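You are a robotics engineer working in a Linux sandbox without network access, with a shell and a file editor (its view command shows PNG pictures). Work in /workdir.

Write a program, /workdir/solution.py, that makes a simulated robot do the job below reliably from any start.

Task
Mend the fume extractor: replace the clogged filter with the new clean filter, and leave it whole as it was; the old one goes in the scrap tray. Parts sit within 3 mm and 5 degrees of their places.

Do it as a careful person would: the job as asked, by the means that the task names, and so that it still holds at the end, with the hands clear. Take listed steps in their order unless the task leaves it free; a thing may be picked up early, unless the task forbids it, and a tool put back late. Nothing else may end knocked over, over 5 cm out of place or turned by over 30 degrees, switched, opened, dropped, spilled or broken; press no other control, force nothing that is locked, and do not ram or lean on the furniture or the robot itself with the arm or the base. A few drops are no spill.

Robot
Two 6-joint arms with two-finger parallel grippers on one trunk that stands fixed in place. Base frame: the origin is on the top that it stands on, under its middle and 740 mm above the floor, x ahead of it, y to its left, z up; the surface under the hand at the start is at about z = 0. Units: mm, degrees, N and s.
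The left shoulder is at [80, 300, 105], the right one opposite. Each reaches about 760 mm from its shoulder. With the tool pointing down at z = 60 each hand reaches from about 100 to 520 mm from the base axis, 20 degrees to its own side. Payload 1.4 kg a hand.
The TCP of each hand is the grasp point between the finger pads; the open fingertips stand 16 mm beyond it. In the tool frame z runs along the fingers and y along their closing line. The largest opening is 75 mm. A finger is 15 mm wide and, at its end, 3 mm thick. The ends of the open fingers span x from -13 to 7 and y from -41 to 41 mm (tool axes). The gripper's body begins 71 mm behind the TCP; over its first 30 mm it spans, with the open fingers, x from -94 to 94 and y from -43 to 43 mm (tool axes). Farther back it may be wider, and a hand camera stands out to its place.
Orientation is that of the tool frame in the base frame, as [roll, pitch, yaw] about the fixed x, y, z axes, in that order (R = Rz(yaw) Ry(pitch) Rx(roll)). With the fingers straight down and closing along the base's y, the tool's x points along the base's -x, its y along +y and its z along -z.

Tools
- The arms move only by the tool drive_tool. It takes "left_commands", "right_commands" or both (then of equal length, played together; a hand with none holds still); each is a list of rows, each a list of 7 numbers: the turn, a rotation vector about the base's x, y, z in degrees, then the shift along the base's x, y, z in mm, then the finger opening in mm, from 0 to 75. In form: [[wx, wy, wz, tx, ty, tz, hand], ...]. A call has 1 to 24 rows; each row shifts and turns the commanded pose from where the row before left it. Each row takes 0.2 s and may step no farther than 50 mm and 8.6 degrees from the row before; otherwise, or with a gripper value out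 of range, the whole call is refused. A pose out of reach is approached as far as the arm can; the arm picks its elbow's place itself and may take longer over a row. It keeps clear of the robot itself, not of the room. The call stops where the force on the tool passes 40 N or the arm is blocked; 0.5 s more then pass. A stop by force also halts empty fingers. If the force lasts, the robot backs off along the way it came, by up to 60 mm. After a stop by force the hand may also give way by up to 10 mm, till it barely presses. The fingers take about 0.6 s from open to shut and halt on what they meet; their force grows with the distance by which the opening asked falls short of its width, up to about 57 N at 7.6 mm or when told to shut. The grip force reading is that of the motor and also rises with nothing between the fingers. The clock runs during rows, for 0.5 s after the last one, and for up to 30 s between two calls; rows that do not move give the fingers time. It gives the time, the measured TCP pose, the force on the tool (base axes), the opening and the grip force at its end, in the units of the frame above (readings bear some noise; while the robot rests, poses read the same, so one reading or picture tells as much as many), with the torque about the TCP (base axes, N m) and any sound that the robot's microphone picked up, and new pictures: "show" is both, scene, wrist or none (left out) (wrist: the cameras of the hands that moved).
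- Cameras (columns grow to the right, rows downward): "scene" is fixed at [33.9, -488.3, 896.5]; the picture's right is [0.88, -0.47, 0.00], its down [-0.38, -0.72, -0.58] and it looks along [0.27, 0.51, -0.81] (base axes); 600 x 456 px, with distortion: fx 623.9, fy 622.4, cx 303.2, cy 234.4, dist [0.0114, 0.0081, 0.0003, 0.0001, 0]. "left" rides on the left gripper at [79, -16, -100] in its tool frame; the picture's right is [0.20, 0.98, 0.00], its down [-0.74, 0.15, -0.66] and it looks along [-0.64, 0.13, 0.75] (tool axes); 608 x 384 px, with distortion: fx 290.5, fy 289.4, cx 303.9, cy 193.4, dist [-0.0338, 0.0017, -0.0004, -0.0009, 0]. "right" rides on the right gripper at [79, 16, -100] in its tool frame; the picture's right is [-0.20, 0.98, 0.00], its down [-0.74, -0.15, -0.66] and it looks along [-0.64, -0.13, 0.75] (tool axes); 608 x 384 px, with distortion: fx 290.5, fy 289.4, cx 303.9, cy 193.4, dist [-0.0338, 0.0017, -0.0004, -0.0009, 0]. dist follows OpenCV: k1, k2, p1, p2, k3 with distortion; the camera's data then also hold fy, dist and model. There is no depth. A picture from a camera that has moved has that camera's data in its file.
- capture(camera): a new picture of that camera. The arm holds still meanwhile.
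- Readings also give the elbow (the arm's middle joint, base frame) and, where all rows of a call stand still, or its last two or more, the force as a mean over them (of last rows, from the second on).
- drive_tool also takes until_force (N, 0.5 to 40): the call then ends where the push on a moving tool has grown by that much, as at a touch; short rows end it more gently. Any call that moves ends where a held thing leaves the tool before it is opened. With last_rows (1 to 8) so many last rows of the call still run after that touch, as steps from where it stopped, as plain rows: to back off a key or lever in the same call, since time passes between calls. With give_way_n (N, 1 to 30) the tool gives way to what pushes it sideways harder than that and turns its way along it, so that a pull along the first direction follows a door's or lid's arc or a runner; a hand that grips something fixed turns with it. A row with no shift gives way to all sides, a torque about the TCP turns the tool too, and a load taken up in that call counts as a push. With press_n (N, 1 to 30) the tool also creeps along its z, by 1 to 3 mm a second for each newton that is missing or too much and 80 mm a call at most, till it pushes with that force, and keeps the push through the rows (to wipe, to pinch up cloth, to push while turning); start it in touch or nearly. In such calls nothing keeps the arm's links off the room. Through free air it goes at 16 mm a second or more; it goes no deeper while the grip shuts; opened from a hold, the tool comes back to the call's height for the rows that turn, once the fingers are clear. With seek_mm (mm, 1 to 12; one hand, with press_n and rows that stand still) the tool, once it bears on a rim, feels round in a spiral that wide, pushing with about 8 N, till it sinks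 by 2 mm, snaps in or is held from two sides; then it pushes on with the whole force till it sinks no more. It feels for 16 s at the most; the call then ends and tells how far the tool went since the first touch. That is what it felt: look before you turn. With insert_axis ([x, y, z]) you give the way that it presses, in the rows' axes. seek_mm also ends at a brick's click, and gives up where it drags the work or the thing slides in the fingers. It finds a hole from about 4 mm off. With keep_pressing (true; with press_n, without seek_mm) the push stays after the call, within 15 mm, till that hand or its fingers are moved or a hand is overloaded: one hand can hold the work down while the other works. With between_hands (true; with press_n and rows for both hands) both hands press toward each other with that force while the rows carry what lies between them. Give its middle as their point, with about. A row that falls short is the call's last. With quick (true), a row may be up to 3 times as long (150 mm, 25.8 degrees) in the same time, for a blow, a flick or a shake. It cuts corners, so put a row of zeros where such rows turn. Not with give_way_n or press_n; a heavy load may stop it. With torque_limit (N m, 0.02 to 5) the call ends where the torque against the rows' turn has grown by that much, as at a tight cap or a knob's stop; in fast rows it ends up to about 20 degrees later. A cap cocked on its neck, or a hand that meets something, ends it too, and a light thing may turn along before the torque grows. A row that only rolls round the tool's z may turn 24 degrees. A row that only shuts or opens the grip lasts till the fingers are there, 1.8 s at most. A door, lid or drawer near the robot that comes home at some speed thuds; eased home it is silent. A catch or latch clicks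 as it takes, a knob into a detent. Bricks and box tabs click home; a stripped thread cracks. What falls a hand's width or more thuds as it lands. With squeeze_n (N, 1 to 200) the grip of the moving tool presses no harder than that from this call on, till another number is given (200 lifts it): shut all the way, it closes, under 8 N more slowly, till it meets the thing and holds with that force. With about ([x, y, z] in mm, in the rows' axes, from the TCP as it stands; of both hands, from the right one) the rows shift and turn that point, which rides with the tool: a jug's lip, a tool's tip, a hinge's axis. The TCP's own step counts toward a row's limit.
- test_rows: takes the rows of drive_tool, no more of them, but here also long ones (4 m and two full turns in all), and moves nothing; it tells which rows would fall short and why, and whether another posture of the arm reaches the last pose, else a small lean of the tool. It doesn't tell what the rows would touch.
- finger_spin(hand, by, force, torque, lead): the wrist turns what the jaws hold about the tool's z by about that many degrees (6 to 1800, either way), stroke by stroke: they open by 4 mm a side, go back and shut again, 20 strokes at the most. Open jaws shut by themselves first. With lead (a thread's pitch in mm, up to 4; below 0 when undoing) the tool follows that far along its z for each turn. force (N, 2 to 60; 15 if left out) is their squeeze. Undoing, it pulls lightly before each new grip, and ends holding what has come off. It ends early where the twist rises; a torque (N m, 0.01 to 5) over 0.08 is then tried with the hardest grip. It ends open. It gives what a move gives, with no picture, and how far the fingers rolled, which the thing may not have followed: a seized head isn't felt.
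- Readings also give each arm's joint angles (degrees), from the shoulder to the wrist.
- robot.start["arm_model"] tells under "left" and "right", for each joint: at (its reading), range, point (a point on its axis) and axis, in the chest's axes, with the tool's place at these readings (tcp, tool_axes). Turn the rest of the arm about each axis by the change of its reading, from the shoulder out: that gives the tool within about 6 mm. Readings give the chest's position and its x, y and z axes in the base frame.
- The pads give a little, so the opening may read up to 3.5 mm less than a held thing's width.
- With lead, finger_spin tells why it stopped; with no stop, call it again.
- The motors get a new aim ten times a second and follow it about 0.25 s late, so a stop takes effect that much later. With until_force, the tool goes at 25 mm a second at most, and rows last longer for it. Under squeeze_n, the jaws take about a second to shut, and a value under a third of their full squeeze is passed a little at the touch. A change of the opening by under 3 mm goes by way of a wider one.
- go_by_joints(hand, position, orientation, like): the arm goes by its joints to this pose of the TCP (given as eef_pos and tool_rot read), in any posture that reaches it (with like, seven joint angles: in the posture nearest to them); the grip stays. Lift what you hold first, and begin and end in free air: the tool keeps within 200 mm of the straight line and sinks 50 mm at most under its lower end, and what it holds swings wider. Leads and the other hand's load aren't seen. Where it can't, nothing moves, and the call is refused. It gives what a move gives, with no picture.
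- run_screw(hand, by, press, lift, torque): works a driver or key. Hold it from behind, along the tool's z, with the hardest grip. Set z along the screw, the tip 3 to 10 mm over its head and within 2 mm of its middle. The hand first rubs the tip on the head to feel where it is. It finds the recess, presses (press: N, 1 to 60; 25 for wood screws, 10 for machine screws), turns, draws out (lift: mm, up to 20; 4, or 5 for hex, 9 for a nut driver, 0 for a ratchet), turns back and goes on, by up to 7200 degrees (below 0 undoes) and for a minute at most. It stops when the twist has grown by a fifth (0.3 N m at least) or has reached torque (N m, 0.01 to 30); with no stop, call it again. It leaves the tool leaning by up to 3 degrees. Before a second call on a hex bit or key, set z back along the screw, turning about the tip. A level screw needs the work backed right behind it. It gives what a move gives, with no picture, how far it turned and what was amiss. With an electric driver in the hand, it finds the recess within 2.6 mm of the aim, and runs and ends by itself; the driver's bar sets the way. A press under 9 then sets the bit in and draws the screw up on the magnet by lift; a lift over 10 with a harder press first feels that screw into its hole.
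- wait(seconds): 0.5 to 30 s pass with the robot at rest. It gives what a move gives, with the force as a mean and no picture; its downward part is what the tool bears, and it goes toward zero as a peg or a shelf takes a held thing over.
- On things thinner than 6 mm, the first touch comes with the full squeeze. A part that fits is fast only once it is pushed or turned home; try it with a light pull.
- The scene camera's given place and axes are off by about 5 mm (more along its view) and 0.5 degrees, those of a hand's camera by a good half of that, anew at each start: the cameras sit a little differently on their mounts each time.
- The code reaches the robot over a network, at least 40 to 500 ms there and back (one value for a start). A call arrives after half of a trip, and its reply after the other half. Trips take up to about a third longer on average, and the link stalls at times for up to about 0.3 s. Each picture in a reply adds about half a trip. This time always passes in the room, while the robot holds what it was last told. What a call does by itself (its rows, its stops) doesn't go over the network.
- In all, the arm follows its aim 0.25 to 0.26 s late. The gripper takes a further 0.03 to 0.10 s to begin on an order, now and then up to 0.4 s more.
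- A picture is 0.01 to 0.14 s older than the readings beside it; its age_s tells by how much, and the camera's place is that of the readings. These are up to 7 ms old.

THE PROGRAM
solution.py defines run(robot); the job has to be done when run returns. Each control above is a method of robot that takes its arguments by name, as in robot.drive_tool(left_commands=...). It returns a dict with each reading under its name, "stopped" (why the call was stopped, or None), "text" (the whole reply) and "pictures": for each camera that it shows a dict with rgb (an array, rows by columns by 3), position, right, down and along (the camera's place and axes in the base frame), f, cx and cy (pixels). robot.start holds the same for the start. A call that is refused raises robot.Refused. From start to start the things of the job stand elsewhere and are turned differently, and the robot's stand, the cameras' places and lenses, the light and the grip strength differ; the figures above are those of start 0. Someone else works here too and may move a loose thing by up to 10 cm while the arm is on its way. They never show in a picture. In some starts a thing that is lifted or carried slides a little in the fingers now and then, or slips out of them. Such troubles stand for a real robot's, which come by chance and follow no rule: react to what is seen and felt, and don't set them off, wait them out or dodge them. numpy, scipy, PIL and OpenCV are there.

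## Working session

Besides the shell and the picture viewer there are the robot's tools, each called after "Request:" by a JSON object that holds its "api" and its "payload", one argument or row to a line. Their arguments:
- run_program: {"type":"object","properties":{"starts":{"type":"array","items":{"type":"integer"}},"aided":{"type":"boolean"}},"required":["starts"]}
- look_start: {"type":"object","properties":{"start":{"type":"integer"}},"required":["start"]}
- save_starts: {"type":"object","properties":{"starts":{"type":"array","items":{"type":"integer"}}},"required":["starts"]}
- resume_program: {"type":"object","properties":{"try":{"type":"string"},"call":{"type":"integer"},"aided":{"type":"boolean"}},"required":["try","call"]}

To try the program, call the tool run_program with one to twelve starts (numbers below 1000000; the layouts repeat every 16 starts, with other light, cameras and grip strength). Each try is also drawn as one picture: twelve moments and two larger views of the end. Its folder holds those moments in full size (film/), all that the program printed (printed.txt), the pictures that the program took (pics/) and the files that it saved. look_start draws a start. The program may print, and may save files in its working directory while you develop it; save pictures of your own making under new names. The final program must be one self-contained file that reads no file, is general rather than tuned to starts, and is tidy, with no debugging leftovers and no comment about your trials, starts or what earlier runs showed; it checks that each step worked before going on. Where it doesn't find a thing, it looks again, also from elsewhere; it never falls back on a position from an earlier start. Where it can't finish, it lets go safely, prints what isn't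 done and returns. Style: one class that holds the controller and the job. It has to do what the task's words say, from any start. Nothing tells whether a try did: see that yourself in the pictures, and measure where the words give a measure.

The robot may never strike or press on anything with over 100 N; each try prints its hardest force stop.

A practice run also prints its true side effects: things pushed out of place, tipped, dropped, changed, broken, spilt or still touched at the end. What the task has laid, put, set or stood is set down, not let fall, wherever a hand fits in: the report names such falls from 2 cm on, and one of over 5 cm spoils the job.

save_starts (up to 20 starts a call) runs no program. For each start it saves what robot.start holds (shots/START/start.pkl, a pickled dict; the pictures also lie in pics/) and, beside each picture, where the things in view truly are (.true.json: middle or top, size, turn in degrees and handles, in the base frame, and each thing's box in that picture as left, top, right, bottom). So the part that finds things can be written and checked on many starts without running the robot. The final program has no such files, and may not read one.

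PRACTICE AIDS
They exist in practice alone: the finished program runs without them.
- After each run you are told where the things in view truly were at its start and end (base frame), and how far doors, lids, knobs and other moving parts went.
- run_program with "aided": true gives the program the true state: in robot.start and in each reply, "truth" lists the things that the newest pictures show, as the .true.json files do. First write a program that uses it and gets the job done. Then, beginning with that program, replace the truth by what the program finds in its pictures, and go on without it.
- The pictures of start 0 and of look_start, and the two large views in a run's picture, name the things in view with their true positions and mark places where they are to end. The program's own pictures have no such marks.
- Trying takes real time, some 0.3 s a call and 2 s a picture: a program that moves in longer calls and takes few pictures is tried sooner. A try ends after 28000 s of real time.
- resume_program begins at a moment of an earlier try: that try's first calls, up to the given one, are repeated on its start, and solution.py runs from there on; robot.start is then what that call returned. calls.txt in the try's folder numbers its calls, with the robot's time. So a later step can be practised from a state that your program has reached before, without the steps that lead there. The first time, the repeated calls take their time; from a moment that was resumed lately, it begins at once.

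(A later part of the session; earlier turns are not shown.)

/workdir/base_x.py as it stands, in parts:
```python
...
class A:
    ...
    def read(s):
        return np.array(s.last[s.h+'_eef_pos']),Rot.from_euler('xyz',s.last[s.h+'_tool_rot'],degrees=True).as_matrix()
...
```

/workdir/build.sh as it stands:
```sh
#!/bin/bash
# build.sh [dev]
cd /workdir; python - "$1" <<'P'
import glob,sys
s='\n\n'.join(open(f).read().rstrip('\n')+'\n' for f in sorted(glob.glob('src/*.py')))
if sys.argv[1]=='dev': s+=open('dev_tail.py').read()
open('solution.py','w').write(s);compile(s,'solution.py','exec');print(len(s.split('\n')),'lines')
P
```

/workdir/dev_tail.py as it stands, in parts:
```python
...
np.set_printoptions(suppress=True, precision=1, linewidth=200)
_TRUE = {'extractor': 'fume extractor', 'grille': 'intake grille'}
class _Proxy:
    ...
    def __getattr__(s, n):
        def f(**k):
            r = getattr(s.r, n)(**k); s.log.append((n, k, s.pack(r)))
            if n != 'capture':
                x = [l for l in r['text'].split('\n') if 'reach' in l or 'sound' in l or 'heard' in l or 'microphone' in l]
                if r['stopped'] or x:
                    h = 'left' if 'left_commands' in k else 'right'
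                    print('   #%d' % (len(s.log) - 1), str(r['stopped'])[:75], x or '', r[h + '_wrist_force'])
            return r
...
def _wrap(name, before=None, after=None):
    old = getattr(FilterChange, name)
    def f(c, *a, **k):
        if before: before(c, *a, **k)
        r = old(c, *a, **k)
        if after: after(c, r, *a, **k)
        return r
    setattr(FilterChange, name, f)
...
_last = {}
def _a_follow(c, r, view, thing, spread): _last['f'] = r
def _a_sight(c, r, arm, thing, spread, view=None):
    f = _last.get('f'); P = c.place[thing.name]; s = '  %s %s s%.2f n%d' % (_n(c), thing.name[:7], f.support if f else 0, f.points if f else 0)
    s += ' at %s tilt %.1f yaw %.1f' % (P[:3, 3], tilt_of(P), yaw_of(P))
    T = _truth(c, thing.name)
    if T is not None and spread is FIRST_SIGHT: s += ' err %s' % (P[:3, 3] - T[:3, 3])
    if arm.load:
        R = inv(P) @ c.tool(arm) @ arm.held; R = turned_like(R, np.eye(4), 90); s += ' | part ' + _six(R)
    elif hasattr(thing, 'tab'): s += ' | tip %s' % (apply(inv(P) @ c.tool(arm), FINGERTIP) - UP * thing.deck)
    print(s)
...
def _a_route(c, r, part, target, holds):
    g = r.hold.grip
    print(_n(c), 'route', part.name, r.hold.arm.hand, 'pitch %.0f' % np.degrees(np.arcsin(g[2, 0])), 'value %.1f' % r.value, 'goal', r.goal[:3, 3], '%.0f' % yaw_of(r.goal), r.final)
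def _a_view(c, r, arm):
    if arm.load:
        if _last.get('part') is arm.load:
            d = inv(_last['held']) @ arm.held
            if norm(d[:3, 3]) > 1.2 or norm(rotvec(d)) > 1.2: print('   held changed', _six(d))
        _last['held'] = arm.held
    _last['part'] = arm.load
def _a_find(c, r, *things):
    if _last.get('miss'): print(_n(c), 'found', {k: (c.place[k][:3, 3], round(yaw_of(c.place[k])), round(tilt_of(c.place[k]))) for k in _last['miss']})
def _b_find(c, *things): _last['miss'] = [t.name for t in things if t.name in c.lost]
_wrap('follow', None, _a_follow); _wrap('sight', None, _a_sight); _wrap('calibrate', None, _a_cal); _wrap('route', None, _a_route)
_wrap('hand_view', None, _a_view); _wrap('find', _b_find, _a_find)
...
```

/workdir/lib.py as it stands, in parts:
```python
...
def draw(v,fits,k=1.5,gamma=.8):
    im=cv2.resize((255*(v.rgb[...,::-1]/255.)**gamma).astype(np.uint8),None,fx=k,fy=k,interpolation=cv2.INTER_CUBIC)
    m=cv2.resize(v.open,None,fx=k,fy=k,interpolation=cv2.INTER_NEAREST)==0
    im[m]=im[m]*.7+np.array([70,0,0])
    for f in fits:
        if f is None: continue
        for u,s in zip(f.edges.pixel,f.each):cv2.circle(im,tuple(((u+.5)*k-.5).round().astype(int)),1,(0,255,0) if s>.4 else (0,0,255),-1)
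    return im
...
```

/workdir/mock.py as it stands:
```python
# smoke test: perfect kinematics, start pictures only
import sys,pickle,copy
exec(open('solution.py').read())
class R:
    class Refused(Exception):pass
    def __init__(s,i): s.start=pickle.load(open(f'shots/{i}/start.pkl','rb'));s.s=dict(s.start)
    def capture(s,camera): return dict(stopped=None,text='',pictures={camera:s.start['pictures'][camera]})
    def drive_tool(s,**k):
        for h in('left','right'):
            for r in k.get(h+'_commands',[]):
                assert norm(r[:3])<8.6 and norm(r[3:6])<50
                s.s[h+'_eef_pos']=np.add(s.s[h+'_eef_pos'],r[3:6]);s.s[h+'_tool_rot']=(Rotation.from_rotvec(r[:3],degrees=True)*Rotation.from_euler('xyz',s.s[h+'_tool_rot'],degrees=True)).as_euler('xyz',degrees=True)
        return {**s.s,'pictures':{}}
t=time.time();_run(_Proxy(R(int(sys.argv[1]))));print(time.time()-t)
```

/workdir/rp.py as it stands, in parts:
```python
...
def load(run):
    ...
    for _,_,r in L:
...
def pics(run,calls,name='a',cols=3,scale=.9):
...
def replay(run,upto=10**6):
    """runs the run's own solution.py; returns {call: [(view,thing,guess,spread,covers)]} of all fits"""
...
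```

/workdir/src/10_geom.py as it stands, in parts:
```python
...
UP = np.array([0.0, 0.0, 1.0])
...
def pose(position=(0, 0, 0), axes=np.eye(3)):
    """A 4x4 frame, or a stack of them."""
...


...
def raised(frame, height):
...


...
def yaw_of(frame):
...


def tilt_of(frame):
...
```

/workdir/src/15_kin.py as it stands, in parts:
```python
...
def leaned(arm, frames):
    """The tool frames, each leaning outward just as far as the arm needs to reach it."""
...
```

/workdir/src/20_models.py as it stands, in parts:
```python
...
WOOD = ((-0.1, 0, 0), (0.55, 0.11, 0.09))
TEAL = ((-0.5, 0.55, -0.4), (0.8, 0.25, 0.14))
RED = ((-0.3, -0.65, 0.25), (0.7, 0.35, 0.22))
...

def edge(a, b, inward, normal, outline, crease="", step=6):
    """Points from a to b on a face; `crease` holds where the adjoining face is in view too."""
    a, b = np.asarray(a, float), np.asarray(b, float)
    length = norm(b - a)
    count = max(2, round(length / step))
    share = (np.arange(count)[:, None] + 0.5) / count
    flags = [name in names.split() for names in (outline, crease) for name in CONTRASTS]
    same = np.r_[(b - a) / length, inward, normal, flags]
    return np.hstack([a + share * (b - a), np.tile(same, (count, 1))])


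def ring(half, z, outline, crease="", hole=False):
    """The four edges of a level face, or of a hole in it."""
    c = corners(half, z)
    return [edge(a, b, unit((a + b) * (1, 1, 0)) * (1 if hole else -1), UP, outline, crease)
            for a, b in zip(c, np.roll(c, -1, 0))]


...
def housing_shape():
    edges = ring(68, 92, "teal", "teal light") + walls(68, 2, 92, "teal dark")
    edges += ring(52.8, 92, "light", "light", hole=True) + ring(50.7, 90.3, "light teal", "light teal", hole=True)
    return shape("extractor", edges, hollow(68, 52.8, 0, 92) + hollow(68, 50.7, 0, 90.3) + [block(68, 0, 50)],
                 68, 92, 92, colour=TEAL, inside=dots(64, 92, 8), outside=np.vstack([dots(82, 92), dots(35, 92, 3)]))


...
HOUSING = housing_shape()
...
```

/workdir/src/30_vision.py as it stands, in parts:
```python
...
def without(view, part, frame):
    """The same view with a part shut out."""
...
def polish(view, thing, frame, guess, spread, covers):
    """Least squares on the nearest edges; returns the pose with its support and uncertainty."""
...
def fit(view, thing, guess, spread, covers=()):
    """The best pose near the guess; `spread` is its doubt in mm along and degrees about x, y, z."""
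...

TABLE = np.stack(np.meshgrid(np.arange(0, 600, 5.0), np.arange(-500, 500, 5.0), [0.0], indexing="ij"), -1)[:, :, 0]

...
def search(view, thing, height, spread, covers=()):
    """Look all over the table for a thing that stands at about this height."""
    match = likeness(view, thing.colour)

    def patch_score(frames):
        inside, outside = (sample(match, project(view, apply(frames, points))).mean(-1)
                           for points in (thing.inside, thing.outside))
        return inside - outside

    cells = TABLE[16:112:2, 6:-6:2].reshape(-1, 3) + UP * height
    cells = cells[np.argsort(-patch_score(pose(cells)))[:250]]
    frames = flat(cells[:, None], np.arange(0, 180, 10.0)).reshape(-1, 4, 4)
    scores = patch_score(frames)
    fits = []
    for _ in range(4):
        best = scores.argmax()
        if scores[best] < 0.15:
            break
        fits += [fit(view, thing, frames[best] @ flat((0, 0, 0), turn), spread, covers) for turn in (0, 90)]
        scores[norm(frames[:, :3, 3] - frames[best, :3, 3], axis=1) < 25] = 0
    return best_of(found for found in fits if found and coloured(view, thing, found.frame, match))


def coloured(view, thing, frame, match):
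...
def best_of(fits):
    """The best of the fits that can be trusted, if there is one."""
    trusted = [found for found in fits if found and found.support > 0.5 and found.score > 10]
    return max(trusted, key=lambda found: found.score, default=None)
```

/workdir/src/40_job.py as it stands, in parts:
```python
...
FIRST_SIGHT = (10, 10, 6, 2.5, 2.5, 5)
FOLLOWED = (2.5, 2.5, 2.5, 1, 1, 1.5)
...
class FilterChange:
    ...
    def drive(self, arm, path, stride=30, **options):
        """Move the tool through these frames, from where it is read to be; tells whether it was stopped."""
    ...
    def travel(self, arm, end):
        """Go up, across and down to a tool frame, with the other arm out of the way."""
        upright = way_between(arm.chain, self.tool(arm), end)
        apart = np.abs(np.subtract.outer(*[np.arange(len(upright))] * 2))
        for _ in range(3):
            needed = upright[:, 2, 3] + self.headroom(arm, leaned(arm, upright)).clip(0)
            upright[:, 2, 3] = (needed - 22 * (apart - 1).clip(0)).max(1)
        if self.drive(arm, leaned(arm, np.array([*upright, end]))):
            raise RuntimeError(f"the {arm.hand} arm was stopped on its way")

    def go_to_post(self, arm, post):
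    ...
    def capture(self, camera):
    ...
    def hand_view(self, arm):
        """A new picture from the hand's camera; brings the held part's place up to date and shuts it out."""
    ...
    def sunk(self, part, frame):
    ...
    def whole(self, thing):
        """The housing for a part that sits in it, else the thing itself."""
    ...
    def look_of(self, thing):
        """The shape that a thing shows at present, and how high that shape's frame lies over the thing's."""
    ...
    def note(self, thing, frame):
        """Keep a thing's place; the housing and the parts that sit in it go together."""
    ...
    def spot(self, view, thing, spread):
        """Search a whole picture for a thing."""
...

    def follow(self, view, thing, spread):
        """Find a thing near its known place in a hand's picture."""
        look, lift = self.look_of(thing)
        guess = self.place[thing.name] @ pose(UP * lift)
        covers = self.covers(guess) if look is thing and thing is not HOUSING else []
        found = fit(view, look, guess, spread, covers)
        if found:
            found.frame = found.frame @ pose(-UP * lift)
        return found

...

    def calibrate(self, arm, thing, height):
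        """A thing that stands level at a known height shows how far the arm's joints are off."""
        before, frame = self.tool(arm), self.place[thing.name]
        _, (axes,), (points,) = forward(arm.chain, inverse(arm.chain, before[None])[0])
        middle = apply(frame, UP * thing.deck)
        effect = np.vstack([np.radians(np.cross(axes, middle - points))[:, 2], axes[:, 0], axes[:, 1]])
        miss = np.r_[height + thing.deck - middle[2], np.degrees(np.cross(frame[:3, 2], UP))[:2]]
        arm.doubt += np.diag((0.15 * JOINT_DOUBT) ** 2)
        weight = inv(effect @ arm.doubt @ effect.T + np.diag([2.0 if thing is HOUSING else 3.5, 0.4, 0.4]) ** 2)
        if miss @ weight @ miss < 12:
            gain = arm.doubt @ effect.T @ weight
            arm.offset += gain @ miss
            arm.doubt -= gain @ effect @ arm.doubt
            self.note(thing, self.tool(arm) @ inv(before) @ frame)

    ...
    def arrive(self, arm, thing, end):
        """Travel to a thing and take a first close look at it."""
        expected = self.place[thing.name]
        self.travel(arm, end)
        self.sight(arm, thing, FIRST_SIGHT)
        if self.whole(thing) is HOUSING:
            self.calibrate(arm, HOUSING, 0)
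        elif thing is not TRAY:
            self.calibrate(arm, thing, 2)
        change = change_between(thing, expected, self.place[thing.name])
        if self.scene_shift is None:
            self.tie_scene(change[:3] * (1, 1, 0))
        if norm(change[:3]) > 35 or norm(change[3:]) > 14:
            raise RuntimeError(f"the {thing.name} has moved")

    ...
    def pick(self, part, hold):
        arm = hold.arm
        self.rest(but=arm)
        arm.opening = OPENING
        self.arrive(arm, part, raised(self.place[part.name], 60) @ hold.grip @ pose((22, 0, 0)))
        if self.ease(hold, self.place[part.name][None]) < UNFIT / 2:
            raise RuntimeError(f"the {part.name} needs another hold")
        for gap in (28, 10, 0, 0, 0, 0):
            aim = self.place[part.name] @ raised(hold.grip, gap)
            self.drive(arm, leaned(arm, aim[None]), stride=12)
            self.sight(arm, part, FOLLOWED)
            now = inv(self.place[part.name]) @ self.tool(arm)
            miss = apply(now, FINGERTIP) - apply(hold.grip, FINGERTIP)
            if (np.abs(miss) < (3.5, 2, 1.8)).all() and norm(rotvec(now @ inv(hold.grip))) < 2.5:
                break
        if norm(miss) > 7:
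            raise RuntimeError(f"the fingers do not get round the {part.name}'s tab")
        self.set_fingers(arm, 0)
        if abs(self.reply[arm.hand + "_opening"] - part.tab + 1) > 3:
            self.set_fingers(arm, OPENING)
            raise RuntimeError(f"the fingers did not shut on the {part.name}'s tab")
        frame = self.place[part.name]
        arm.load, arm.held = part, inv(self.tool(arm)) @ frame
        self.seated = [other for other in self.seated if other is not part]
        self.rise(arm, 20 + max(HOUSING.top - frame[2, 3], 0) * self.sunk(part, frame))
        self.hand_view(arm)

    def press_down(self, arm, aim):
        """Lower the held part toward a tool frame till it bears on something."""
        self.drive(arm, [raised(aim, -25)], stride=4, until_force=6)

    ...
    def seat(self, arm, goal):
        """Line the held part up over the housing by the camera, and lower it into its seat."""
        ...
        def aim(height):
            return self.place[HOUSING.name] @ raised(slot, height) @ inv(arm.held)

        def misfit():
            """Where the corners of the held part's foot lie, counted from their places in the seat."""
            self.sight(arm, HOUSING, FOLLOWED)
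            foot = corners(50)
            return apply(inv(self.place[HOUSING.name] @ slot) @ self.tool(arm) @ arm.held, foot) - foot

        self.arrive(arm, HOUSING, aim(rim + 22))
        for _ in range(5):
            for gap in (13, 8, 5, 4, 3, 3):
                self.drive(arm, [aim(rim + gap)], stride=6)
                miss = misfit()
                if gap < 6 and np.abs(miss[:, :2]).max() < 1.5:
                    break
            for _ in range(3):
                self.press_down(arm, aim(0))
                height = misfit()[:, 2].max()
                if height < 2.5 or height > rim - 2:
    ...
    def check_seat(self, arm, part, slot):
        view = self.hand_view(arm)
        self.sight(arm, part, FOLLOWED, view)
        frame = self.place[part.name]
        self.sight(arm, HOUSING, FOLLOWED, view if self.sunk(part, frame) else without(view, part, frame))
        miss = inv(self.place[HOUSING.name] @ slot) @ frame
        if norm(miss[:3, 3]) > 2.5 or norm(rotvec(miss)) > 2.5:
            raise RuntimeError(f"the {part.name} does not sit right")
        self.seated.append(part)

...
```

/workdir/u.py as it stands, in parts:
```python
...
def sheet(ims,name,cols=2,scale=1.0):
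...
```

```bash
cd /workdir && python - <<'E'
s=open('src/20_models.py').read()
a=s.index('TEAL = (');b=s.index('\n\n\ndef edge(')
s=s[:a]+'''TEAL = ((-0.4, 0.58, -0.45), (0.9, 0.3, 0.17))
RED = ((-0.3, -0.65, 0.25), (0.8, 0.4, 0.25))
BLACK = ((-0.8, 0.18, -0.25), (0.7, 0.13, 0.11))
GREY = ((-0.25, 0.16, -0.21), (0.95, 0.12, 0.1))
BROWN = ((-1.0, 0.01, -0.06), (0.75, 0.12, 0.1))'''+s[b:]
s=s.replace('''def ring(half, z, outline, crease="", hole=False):''','''def ring(half, z, outline, crease="", hole=False, step=6):''').replace("UP, outline, crease)\n            for a, b in zip(c, np.roll(c, -1, 0))]","UP, outline, crease, step)\n            for a, b in zip(c, np.roll(c, -1, 0))]")
s=s.replace('ring(68, 92, "teal", "teal light")','ring(68, 92, "teal", "teal light", step=4)')
open('src/20_models.py','w').write(s)
s=open('src/30_vision.py').read()
s=s.replace("found.support > 0.5 and","found.support > 0.47 and")
open('src/30_vision.py','w').write(s)
s=open('src/40_job.py').read()
s=s.replace("        self.arrive(arm, HOUSING, aim(rim + 22))\n","""        beside = aim(rim + 22) @ pose((0, -48 * arm.side, 0))  # from here the part does not hide the housing
        self.arrive(arm, HOUSING, beside)
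        self.drive(arm, leaned(arm, aim(rim + 19)[None]), stride=16)
""")
s=s.replace("for gap in (13, 8, 5, 4, 3, 3):","for gap in (11, 7, 5, 4, 3, 3):")
s=s.replace('''    def press_down(self, arm, aim):''','''    def press_down(self, arm, aim, force=6):''').replace("[raised(aim, -25)], stride=4, until_force=6)","[raised(aim, -4 * force)], stride=4, until_force=force)")
s=s.replace('''            for _ in range(3):
                self.press_down(arm, aim(0))
                height = misfit()[:, 2].max()
                if height < 2.5 or height > rim - 2:
                    break
''','''            for force in (6, 12, 18):
                self.press_down(arm, aim(0), force)
                height = misfit()[:, 2].max()
                if height < 2.5 and force > 6 or height > rim - 1:
                    break
''')
open('src/40_job.py','w').write(s)
E
python t14.py | grep " S " | cut -c1-150; ./build.sh dev
```

```text
1192 linesTraceback (most recent call last):
  File "/workdir/t14.py", line 18, in <module>
    out+=' | %4.0f %4.0f %3.0f %4.0f s%.2f n%3d sc%4.0f c%.2f v%.1f'%(*d,wrap(yaw_of(f.frame)-yaw_of(t),180),f.support,f.points,f.score,f.colour,f.share)
                                                                                                                                        ^^^^^^^^
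AttributeError: 'types.SimpleNamespace' object has no attribute 'colour'
```

Request:
{"api": "run_program", "payload": {
  "starts": [2],
  "aided": true
}}

```text
start 2: the program ran to its end; ended at 262 s after 159 calls; force stops 0; side effects: none; picture: runs/006_start2/film.png
truly, at the start (base frame, mm): fume extractor middle [200.0, -11.0, 46.0], turned -129.0 degrees; clean filter middle [267.0, 283.0, 22.0], turned -99.0 degrees; intake grille middle [200.0, -11.0, 100.0], turned -129.0 degrees; clogged filter middle [200.0, -11.0, 67.0], turned -129.0 degrees; scrap top [346.0, -258.0, 4.0], turned -89.0 degrees; scrap tray middle [346.0, -258.0, 14.0], turned -89.0 degrees; blue parts board middle [310.0, 308.0, 5.0], turned -81.0 degrees; extractor leaflet middle [578.0, 85.0, 133.0], turned -90.0 degrees; orange t-shirt middle [464.0, -559.0, 39.0], its own corners (two of the hem, then the upper outer ends) [[440.0, -499.0, 5.0], [487.0, -550.0, 5.0], [454.0, -667.0, 5.0], [425.0, -584.0, 5.0]], the middle of its top edge [443.0, -575.0, 81.0], 17% lying open; washing basket middle [372.0, -578.0, 43.0], turned -90.0 degrees; green t-shirt middle [257.0, -588.0, 39.0], its own corners (two of the hem, then the upper outer ends) [[338.0, -593.0, 6.0], [262.0, -611.0, 5.0], [241.0, -490.0, 5.0], [318.0, -661.0, 7.0]], the middle of its top edge [165.0, -535.0, 6.0], 17% lying open
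truly, at the end (base frame, mm): fume extractor middle [192.0, -19.0, 46.0], turned -118.0 degrees; clean filter middle [191.0, -18.0, 67.0], turned -118.0 degrees; intake grille middle [192.0, -19.0, 100.0], turned -118.0 degrees; clogged filter middle [343.0, -263.0, 21.0], turned -89.0 degrees; scrap top [346.0, -258.0, 4.0], turned -89.0 degrees; blue parts board middle [305.0, 320.0, 5.0], turned -85.0 degrees; scrap tray middle [346.0, -258.0, 14.0], turned -89.0 degrees; green t-shirt middle [257.0, -588.0, 39.0], its own corners (two of the hem, then the upper outer ends) [[338.0, -593.0, 6.0], [262.0, -611.0, 5.0], [241.0, -490.0, 5.0], [318.0, -661.0, 7.0]], the middle of its top edge [165.0, -535.0, 6.0], 17% lying open; blue plug middle [269.0, 590.0, 6.0], turned 90.0 degrees; washing basket middle [372.0, -578.0, 43.0], turned -90.0 degrees; red plug middle [227.0, 602.0, 6.0], turned 90.0 degrees; orange t-shirt middle [464.0, -559.0, 39.0], its own corners (two of the hem, then the upper outer ends) [[440.0, -499.0, 5.0], [487.0, -550.0, 5.0], [454.0, -667.0, 5.0], [425.0, -584.0, 5.0]], the middle of its top edge [443.0, -575.0, 81.0], 17% lying open; extractor leaflet middle [578.0, 85.0, 133.0], turned -90.0 degrees
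 ] | part  -5.9  64.8 104.4  -0.8  -1.5   0.3
  cal right [ 0.   0.3  0.1 -3.5 -1.3  0. ] z 1.4 tilt 0.2 [14.4  1.7  1.4]
Trying again: the extractor is not where it was.
#124 t203 found {'extractor': (array([187.4, -16.8,  -0.8]), 62, 1)}
#124 t203 route grille right pitch 1 value 7.1 goal [186.3 -16.2  86. ] 62 True
  #126 t212 extract s0.75 n190 at [206.1 -17.1   1.2] tilt 0.4 yaw 61.0 err [14.1  1.9  1.2] | part  -7.4  65.8 110.3  -0.2  -2.6   1.2
  cal right [ 0.   0.3  0.2 -3.6 -1.1  0. ] z 0.9 tilt 0.2 [15.4  1.9  0.9]
Trying again: the extractor is not where it was.
#132 t216 found {'extractor': (array([187.4, -16.7,  -0.8]), 62, 1)}
#132 t216 route grille right pitch 1 value 6.9 goal [186.2 -16.2  86. ] 62 True
  #134 t226 extract s0.73 n197 at [207.9 -17.5   1. ] tilt 0.1 yaw 60.9 err [15.9  1.5  1. ] | part  -7.8  70.7 112.2   0.2  -2.4   1.2
  cal right [ 0.   0.3  0.2 -3.7 -1.1  0. ] z 0.6 tilt 0.0 [15.7  1.8  0.6]
Trying again: the extractor is not where it was.
#140 t230 found {'extractor': (array([187.5, -16.7,  -0.8]), 62, 1)}
#140 t230 route grille right pitch 1 value 6.8 goal [186.4 -16.2  86. ] 62 True
  #142 t239 extract s0.73 n196 at [207.7 -17.1   0.6] tilt 0.0 yaw 60.9 err [15.7  1.9  0.6] | part  -8.2  69.8 111.1  -0.1  -2.7   1.2
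  cal right [ 0.   0.3  0.3 -3.7 -1.1  0. ] z 0.4 tilt 0.0 [15.8  1.9  0.4]
  #145 t243 extract s0.82 n36 at [208.9 -17.1  -1.8] tilt 0.0 yaw 60.7 | part  -0.2  -1.7 106.9   0.1  -1.0   0.2
  #147 t245 extract s0.88 n48 at [208.2 -17.1  -2.1] tilt 0.3 yaw 60.8 | part   1.0  -1.3 100.6   0.2  -0.5   0.3
  #149 t247 extract s0.89 n51 at [207.4 -17.7  -2.4] tilt 0.8 yaw 61.1 | part  -0.3  -1.1  97.6   0.3  -0.2  -0.5
  #151 t249 extract s0.89 n51 at [206.8 -18.   -2.6] tilt 1.0 yaw 61.2 | part  -0.4   0.2  95.7   0.0   0.0  -0.3
   #152 stopped in row 5 (right hand): the force on the tool changed by as much as  ['heard: snap'] [-1.2, -2.4, -0.5]
  #153 t251 extract s0.91 n93 at [207.1 -17.7  -2.1] tilt 0.8 yaw 61.1 | part   0.1   0.3  86.9   0.2   0.4  -0.1
   #154 stopped in row 6 (right hand): the force on the tool changed by as much as   [-0.8, -2.4, -0.7]
  #155 t253 extract s0.90 n93 at [207.1 -17.9  -2. ] tilt 0.8 yaw 61.1 | part   0.1   0.0  86.3   0.1  -0.2  -0.1
#155 t253 let go 207.1 -16.5  84.3  -0.5   0.2  61.0
  #158 t257 grille s0.68 n320 at [208.5 -16.3  83.8] tilt 0.6 yaw 60.8 | tip [ 1.5  1.7 47.5]
  #158 t257 extract s0.92 n90 at [208.8 -17.2  -2.7] tilt 0.7 yaw 60.8
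The filter is changed.
```

```bash
cd /workdir && sed -i 's/ c%.2f v%.1f//; s/,f.colour,f.share//' t14.py; sed -n '4,70p' runs/006_start2/printed.txt | cut -c1-150 | grep -v "  cal"; cat > moved.py <<'E'
import sys,pickle,glob,numpy as np
L=pickle.load(open(glob.glob(f'/workdir/runs/{int(sys.argv[1]):03d}_*/log.pkl')[0],'rb'));last={}
for k,(n,a,r) in enumerate(L):
    for t in r.get('truth') or []:
        if t['name'] in('fume extractor','blue parts board','scrap tray','extractor leaflet','washing basket'):
            v=np.r_[t['centre'],t['yaw']]
            if t['name'] in last and np.abs(v-last[t['name']]).max()>1.5: print(k,t['name'],last[t['name']],v)
            last[t['name']]=v
E
python moved.py 6
```

```text
  scene shift [-21.5   3.9  -0. ]
  #12 t23 grille s0.78 n380 at [194.2  -9.2  87.3] tilt 0.2 yaw 51.3 | tip [ 1.8 -0.1 30.5]
  #14 t25 grille s0.77 n360 at [194.6  -8.9  87.4] tilt 0.1 yaw 51.4 | tip [ 0.1  1.  11.6]
  #16 t26 grille s0.77 n349 at [195.   -9.   87.7] tilt 0.1 yaw 51.4 | tip [0.1 1.  2.3]
#17 t28 shut 10.9 54.8
   #18 None ['heard: pop'] [0.1, 0.0, -1.2]
#20 t30 route grille left pitch -0 value -0.6 goal [388.5  93.9   0. ] 90 True
   held changed  -0.4   0.2  -3.6   0.6   0.6  -0.2
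   #24 stopped in row 6 (left hand): the force on the tool changed by as much as w  [0.8, -0.5, 0.4]
#24 t38 let go 389.3  95.5  -0.4   0.1  -0.4  90.3
  #27 t42 grille s0.69 n308 at [389.   96.5  -1.2] tilt 0.8 yaw 90.3 | tip [-0.2  0.4 47.7]
#27 t42 route clogged filter right pitch 0 value 10.5 goal [ 343.4 -254.     4. ] 91 True
  #31 t54 clogged s0.68 n356 at [212.9 -28.9  51.9] tilt 3.6 yaw 50.4 err [ 12.9 -17.9   1.9] | tip [-24.2  20.1  60.9]
  #33 t56 clogged s0.73 n317 at [214.3  -9.3  51.6] tilt 0.4 yaw 50.3 | tip [-1.7  2.8 29.1]
  #35 t58 clogged s0.75 n305 at [214.1  -8.9  51.5] tilt 0.4 yaw 50.3 | tip [ 2.5  0.4 14.1]
  #37 t60 clogged s0.73 n292 at [213.6  -8.7  51.6] tilt 0.4 yaw 50.4 | tip [-0.3 -0.1  1. ]
#38 t62 shut 9.0 55.3
#40 t64 route clogged filter right pitch -0 value 10.5 goal [ 343.4 -254.     4. ] 91 True
  #42 t69 scrap t s0.94 n43 at [ 356.  -258.9   -2.2] tilt 1.0 yaw 89.9 err [10.  -0.9 -2.2] | part   4.7  12.5  72.0  -0.6  -1.3   0.8
   #44 stopped in row 7 (right hand): the force on the tool changed by as much as   [0.4, 0.3, -0.6]
#44 t73 let go 354.5 -259.4   3.5   0.3   0.3  89.7
  #47 t76 clogged s0.66 n164 at [ 353.5 -260.7    1.5] tilt 1.3 yaw 89.9 | tip [-0.2  0.7 45. ]
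#47 t76 route clean filter left pitch 0 value 10.5 goal [213.8  -8.5  50. ] 50 True
  #50 t86 clean f s0.84 n151 at [257.2 289.1   2.7] tilt 1.2 yaw 81.0 err [-9.8  6.1 -2.3] | tip [-23.8   8.4  65.3]
  #52 t89 clean f s0.85 n157 at [258.8 287.5   2.5] tilt 0.6 yaw 81.1 | tip [-2.  -0.6 29.5]
  #54 t90 clean f s0.86 n154 at [258.5 287.6   2.6] tilt 0.6 yaw 81.1 | tip [ 0.9 -2.2 11.8]
  #56 t92 clean f s0.85 n151 at [258.6 286.4   2.4] tilt 0.7 yaw 80.8 | tip [1.3 1.  1.7]
#57 t94 shut 9.0 55.7
#59 t95 route clean filter left pitch -0 value 10.5 goal [213.8  -8.5  50. ] 50 True
  #61 t101 extract s0.84 n142 at [192.9 -11.1  -0. ] tilt 0.8 yaw 51.1 err [-7.1 -0.1 -0. ] | part  16.8 -65.5 116.9  -0.5  -0.9  -0.6
  #64 t104 extract s0.72 n101 at [193.   -9.6   0.7] tilt 0.5 yaw 51.5 | part  -1.7   1.1 103.4  -1.0   0.2  -0.4
  #66 t106 extract s0.73 n113 at [193.8  -9.1   0.7] tilt 0.5 yaw 51.6 | part  -1.7   1.2 101.1  -0.4   0.1  -0.4
  #68 t108 extract s0.75 n100 at [194.4  -9.4   0.2] tilt 1.0 yaw 51.7 | part  -2.1  -0.2  97.3   0.4  -0.6  -0.2
  #70 t109 extract s0.80 n117 at [193.9  -9.3   0.2] tilt 1.0 yaw 51.6 | part  -0.2  -0.0  93.4   0.4  -0.3   0.3
   #71 stopped in row 14 (left hand): the force on the tool changed by as much as   [-0.1, -0.2, 0.4]
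  #72 t113 extract s0.68 n195 at [194.   -9.4   0.7] tilt 0.5 yaw 51.5 | part   0.6   0.0  50.1  -0.0   0.3   0.4
   #73 stopped in row 6 (left hand): the force on the tool changed by as much as w  [-0.9, 1.2, -0.1]
   held changed   1.2   0.3   0.0   0.6  -0.7   0.0
  #74 t115 extract s0.68 n194 at [194.   -9.3   0.5] tilt 0.5 yaw 51.5 | part   1.5   0.5  49.7   0.0   0.0   0.4
#74 t115 let go 194.8  -7.5  50.2  -0.2   0.5  51.9
  #77 t119 clean f s0.80 n120 at [193.8  -8.1  50.1] tilt 0.0 yaw 51.7 | tip [ 1.1 -0.1 47.7]
  #77 t119 extract s0.73 n204 at [193.4  -9.4   0.4] tilt 0.6 yaw 51.4
#77 t119 route grille left pitch 0 value 10.5 goal [194.1  -8.7  86. ] 51 True
  #80 t127 grille s0.67 n308 at [389.2  95.9  -2.3] tilt 1.0 yaw 90.2 err [-7.8  3.9 -2.3] | tip [21.6 -1.2 67.3]
  #82 t130 grille s0.00 n0 at [306.7 130.4  -0.7] tilt 0.8 yaw 91.9 | tip [-38.9 -82.9  26.4]
  #84 t133 grille s0.00 n0 at [278.3 137.5  -0.6] tilt 0.3 yaw 91.2 | tip [ -6.8 -29.1  10.1]
  #86 t136 grille s0.00 n0 at [247.3 140.5  -0.6] tilt 0.1 yaw 90.9 | tip [ -4.2 -30.6   1.5]
  #88 t139 grille s0.00 n0 at [232.  150.3   2.4] tilt 2.8 yaw 99.4 | tip [ -8.  -33.    2.5]
  #90 t142 grille s0.00 n0 at [195.2 153.2   1.4] tilt 0.8 yaw 115.0 | tip [-12.6 -34.9   2.8]
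  #92 t145 grille s0.00 n0 at [139.7 149.6   0.1] tilt 0.5 yaw 152.8 | tip [-32.2 -28.3   2.8]
Trying again: the fingers do not get round the grille's tab.
#92 t145 route grille right pitch 0 value 9.0 goal [194.1  -8.7  86. ] 51 True
  #96 t159 grille s0.65 n312 at [158.5 152.8   4.3] tilt 0.2 yaw 151.7 err [13.5  0.8  4.3] | tip [-9.2 11.  62.6]
  #98 t162 grille s0.66 n291 at [155.  152.7   5.3] tilt 0.8 yaw 151.7 | tip [-2.6 -2.3 25.3]
  #100 t164 grille s0.68 n271 at [154.8 153.    5.2] tilt 0.8 yaw 151.7 | tip [-0.2  0.6  9.9]
  #102 t166 grille s0.66 n260 at [154.6 153.4   5.4] tilt 0.8 yaw 151.8 | tip [-0.8  1.3  1.5]
#103 t168 shut 11.3 55.0
#105 t169 route grille right pitch -0 value 9.4 goal [194.1  -8.7  86. ] 51 True
  #107 t175 extract s0.72 n196 at [204.8 -18.4   2.1] tilt 0.6 yaw 60.8 err [12.8  0.6  2.1] | part  13.3  65.1 112.2   0.2  -2.6  -8.9
  #110 t179 extract s0.00 n0 at [538.1  -3.6   1.6] tilt 4.2 yaw 1.6 | part -339.6  -7.4  78.2   0.7  -3.2 -30.6
89 fume extractor [ 200.  -11.   46. -129.] [ 196.  -16.   46. -122.]
89 blue parts board [309. 309.   5. -81.] [307. 315.   5. -83.]
91 fume extractor [ 196.  -16.   46. -122.] [ 194.  -18.   46. -120.]
91 blue parts board [307. 315.   5. -83.] [305. 320.   5. -85.]
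93 fume extractor [ 194.  -18.   46. -120.] [ 192.  -19.   46. -118.]
```

```bash
cd /workdir && cat > t16.py <<'E'
from rp import *
F,c=replay(6,153)
for k in(110,):
    for f in F.get(k,[]):
        if f.found:print(k,f.thing.name,f.found.frame[:3,3],round(yaw_of(f.found.frame)),round(f.found.support,2),f.found.points,round(f.found.score))
ims=[]
for k in(107,110,129,145,151,153):
    f=F[k][2];r=f.found or polish(f.view,f.thing,f.guess,f.guess,np.array(f.spread,float),f.covers)
    print(k,f.thing.name,r and (r.support,r.points,r.score));ims.append(draw(f.view,[r],1.2,.6))
sheet(ims,'a',2)
E
python t16.py
```

```text
110 grille [205.5 -20.6 104.2] 61 0.7 277 84
110 grille [205.5 -20.6 104.2] 61 0.7 277 84
110 clean filter [538.1  -3.6   1.6] 2 0.48 242 16
110 clean filter [540.7  -3.7  51.9] 92 0.48 227 15
107 clean filter (np.float64(0.7219942144950487), 196, np.float64(59.576752030676445))
110 clean filter (np.float64(0.5197812512130254), 44, np.float64(5.1896022978027165))
129 clean filter (np.float64(0.5030922214321372), 36, np.float64(3.693204902986472))
145 clean filter (np.float64(0.8159184259395007), 36, np.float64(14.381532638887391))
151 clean filter (np.float64(0.8923487426240175), 51, np.float64(25.048758335424974))
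153 clean filter (np.float64(0.9077359538668844), 93, np.float64(47.144832933940954))
```

View /workdir/v/a.png

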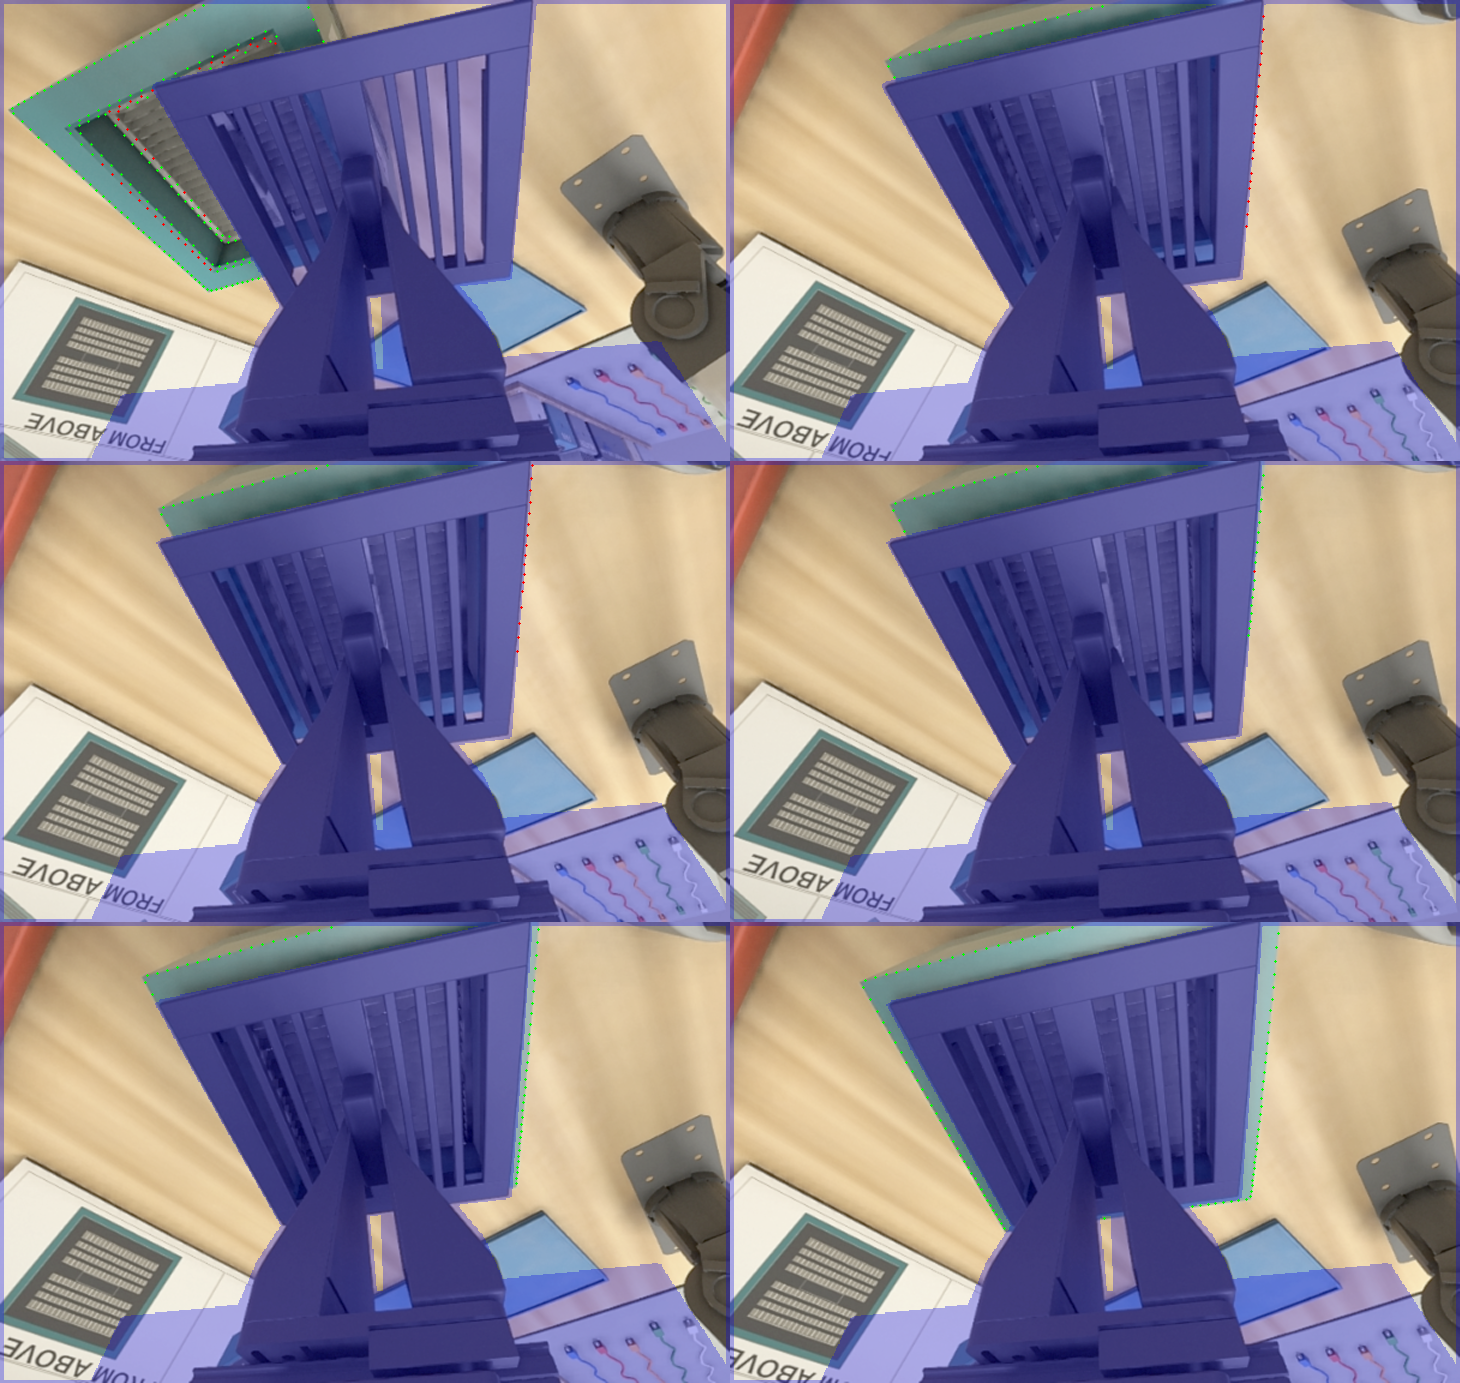

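```bash
cd /workdir && python - <<'E'
s=open('src/30_vision.py').read()
s=s.replace('''    return best_of(found for found in fits if found and coloured(view, thing, found.frame, match))
''','''    return best_of(found for found in fits if found and found.support > 0.53 and found.score > 12
                   and found.frame[0, 3] < TABLE_DEPTH and coloured(view, thing, found.frame, match))
''').replace("found.support > 0.47 and found.score > 10]","found.support > 0.47 and found.score > 6]")
s=s.replace('''TABLE = np.stack''','''TABLE_DEPTH = 500  # the leaflet, with its drawings of the same things, stands farther back
TABLE = np.stack''').replace("TABLE[16:112:2, 6:-6:2]","TABLE[16:102:2, 6:-6:2]")
open('src/30_vision.py','w').write(s)
s=open('src/40_job.py').read()
a=s.index('    def follow(');b=s.index('    def calibrate(')
s=s[:a]+'''    def follow(self, view, thing, spread=FOLLOWED):
        """Find a thing near its known place in a hand's picture."""
        look, lift = self.look_of(thing)
        guess = self.place[thing.name] @ pose(UP * lift)
        covers = self.covers(guess) if look is thing and thing is not HOUSING else []
        found = fit(view, look, guess, spread, covers)
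        if found:
            found.frame = found.frame @ pose(-UP * lift)
        return found

    def confirm(self, thing, found):
        if not found:
            self.lost.add(self.whole(thing).name)
            raise RuntimeError(f"the {self.whole(thing).name} is not where it was")
        self.note(thing, found.frame)

    def sight(self, arm, thing):
        """Bring a thing's place up to date by the hand's camera."""
        self.confirm(thing, self.follow(self.hand_view(arm), thing))

'''+s[b:]
s=s.replace('''        self.sight(arm, thing, FIRST_SIGHT)
        if self.whole(thing) is HOUSING:
''','''        view, whole = self.hand_view(arm), self.whole(thing)
        self.confirm(whole, best_of([self.follow(view, whole, FIRST_SIGHT), self.spot(view, whole, FIRST_SIGHT)]))
        if whole is HOUSING:
''')
s=s.replace("self.sight(arm, part, FOLLOWED)","self.sight(arm, part)")
s=s.replace('''        def misfit():
            """Where the corners of the held part's foot lie, counted from their places in the seat."""
            self.sight(arm, HOUSING, FOLLOWED)
''','''        def misfit(rim_may_be_hidden=False):
            """Where the corners of the held part's foot lie, counted from their places in the seat."""
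            found = self.follow(self.hand_view(arm), HOUSING)
            if found or not rim_may_be_hidden:
                self.confirm(HOUSING, found)
''').replace('''            for gap in (11, 7, 5, 4, 3, 3):
                self.drive(arm, [aim(rim + gap)], stride=6)
                miss = misfit()
                if gap < 6 and''','''            for gap in (10, 6, 4, 3, 3, 3):
                self.drive(arm, [aim(rim + gap)], stride=6)
                miss = misfit(gap > 3)
                if gap < 6 and''').replace("            misfit()\n        raise","        raise")
s=s.replace('''        self.sight(arm, part, FOLLOWED, view)
        frame = self.place[part.name]
        self.sight(arm, HOUSING, FOLLOWED, view if self.sunk(part, frame) else without(view, part, frame))
''','''        self.confirm(part, self.follow(view, part))
        frame = self.place[part.name]
        self.confirm(HOUSING, self.follow(view if self.sunk(part, frame) else without(view, part, frame), HOUSING))
''')
open('src/40_job.py','w').write(s)
s=open('dev_tail.py').read()
s=s.replace("_TRUE = {","_out = open('dev.txt', 'w'); _print = print\ndef print(*a):\n    _print(*a, file=_out, flush=True)\n    if str(a[0])[:1].isupper(): _print(*a)\n_TRUE = {")
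s=s.replace("def _a_follow(c, r, view, thing, spread): _last['f'] = r\n","")
s=s.replace("""def _a_sight(c, r, arm, thing, spread, view=None):
    f = _last.get('f'); P""","""def _a_sight(c, r, thing, f):
    arm = _last['arm']; P""").replace("    if T is not None and spread is FIRST_SIGHT: s += ' err %s' % (P[:3, 3] - T[:3, 3])\n","")
s=s.replace("_wrap('follow', None, _a_follow); _wrap('sight', None, _a_sight);","_wrap('confirm', None, _a_sight);")
s=s.replace("def _a_view(c, r, arm):\n","def _a_view(c, r, arm):\n    _last['arm'] = arm\n")
s=s.replace("""'%.0f' % yaw_of(r.goal), r.final)""","""'%.0f' % yaw_of(r.goal), r.final)""").replace("{k: (c.place[k][:3, 3], round(yaw_of(c.place[k])), round(tilt_of(c.place[k]))) for k in _last['miss']}","*['%s %s %d/%d' % (k, c.place[k][:3, 3], yaw_of(c.place[k]), tilt_of(c.place[k])) for k in _last['miss']]")
s=s.replace("str(r['stopped'])[:75]","str(r['stopped']).replace('the force on the tool changed by as much as was asked', 'touch')[:70].split(';')[0]")
open('dev_tail.py','w').write(s)
E
./build.sh dev; timeout 100 python mock.py 2 | head -3; rm -f dev.txt log.pkl; python t14.py | cut -c1-140 | tr -s ' ' | grep -v "^ *[0-9]* [LR] | | |" | head -50;  ls runs/006_start2
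```

```text
1195 lines
Trying again: the extractor is not where it was.
Trying again: the extractor is not where it was.
Trying again: the extractor is not where it was.
 0 S | -4 7 -4 -1 s0.65 n566 sc 136 | -9 2 2 0 s0.74 n181 sc 61 | -8 7 0 -1 s0.96 n 28 sc 15 1.8
 0 L | | -1 -1 4 0 s0.79 n 94 sc 36 | 0.
 1 S | 16 -12 1 1 s0.81 n531 sc 214 | | 17 -16 1 0 s0.83 n101 sc 43 1.7
 2 S | 16 -1 1 1 s0.85 n550 sc 245 | 16 -0 -2 1 s0.74 n178 sc 59 | 19 0 1 0 s0.81 n 88 sc 36 1.8
 3 S | 5 2 -2 2 s0.63 n171 sc 37 | 1 8 -1 0 s0.61 n195 sc 41 | 1 12 0 1 s0.74 n 70 sc 22 1.4
 4 S | 2 -22 1 -1 s0.73 n553 sc 182 | 1 -19 -2 -1 s0.64 n 80 sc 19 | 0 -24 1 -0 s0.82 n 97 sc 39 1.6
 5 S | 5 3 4 0 s0.80 n571 sc 224 | 6 10 -1 0 s0.72 n159 sc 50 | 1.7
 5 L | | -4 -6 -2 3 s0.90 n132 sc 65 | 1.
 6 S | 12 -18 0 0 s0.73 n564 sc 185 | 8 -15 -1 1 s0.80 n158 sc 62 | 14 -19 2 1 s0.73 n101 sc 30 1.7
 7 S | 5 -4 -1 -1 s0.70 n563 sc 169 | 6 -4 -2 -0 s0.78 n127 sc 47 | 2 -1 -1 -0 s0.68 n 96 sc 26 1.8
 8 S | 3 -6 1 -0 s0.76 n528 sc 189 | 3 -4 -1 -0 s0.81 n116 sc 46 | 1 -4 2 -0 s0.79 n102 sc 37 1.4
 9 S | 3 9 -2 0 s0.85 n563 sc 250 | 2 6 3 -0 s0.73 n196 sc 64 | 1.8
 9 L | | 2 2 -2 -1 s0.82 n142 sc 58 | 0.
10 S | 4 0 -1 0 s0.82 n548 sc 229 | 5 0 -2 -0 s0.88 n132 sc 63 | 3 2 1 0 s0.80 n101 sc 39 1.7
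11 S | -3 2 -2 -1 s0.85 n550 sc 248 | -0 2 -2 -1 s0.82 n197 sc 82 | -8 2 0 -1 s0.89 n 45 sc 21 1.7
12 S | 3 7 -2 -0 s0.66 n564 sc 142 | 5 8 -2 0 s0.88 n144 sc 69 | 1 12 -1 1 s0.69 n 88 sc 22 1.6
12 L | | -4 1 -2 2 s0.90 n 52 sc 26 | 0.
12 R | -3 -2 -3 2 s0.77 n125 sc 38 | | -6 -2 4 1 s0.90 n 57 sc 25 0.9
13 S | 3 -1 -0 0 s0.85 n550 sc 248 | 2 1 -2 1 s0.86 n181 sc 83 | 4 1 0 1 s0.80 n 54 sc 21 1.6
13 L | | 1 2 -4 2 s0.92 n 79 sc 40 | 0.
14 S | -14 11 -1 -0 s0.75 n450 sc 159 | -13 8 -2 -0 s0.78 n197 sc 75 | -17 15 -1 0 s0.63 n102 sc 22 1.5
14 L | | 2 1 -2 0 s0.96 n 36 sc 20 | 0.
15 S | -4 6 -6 1 s0.68 n571 sc 152 | | -8 14 -2 -0 s0.59 n102 sc 16 1.7
calls.txt
film
film.png
log.pkl
pics
printed.txt
solution.py
```

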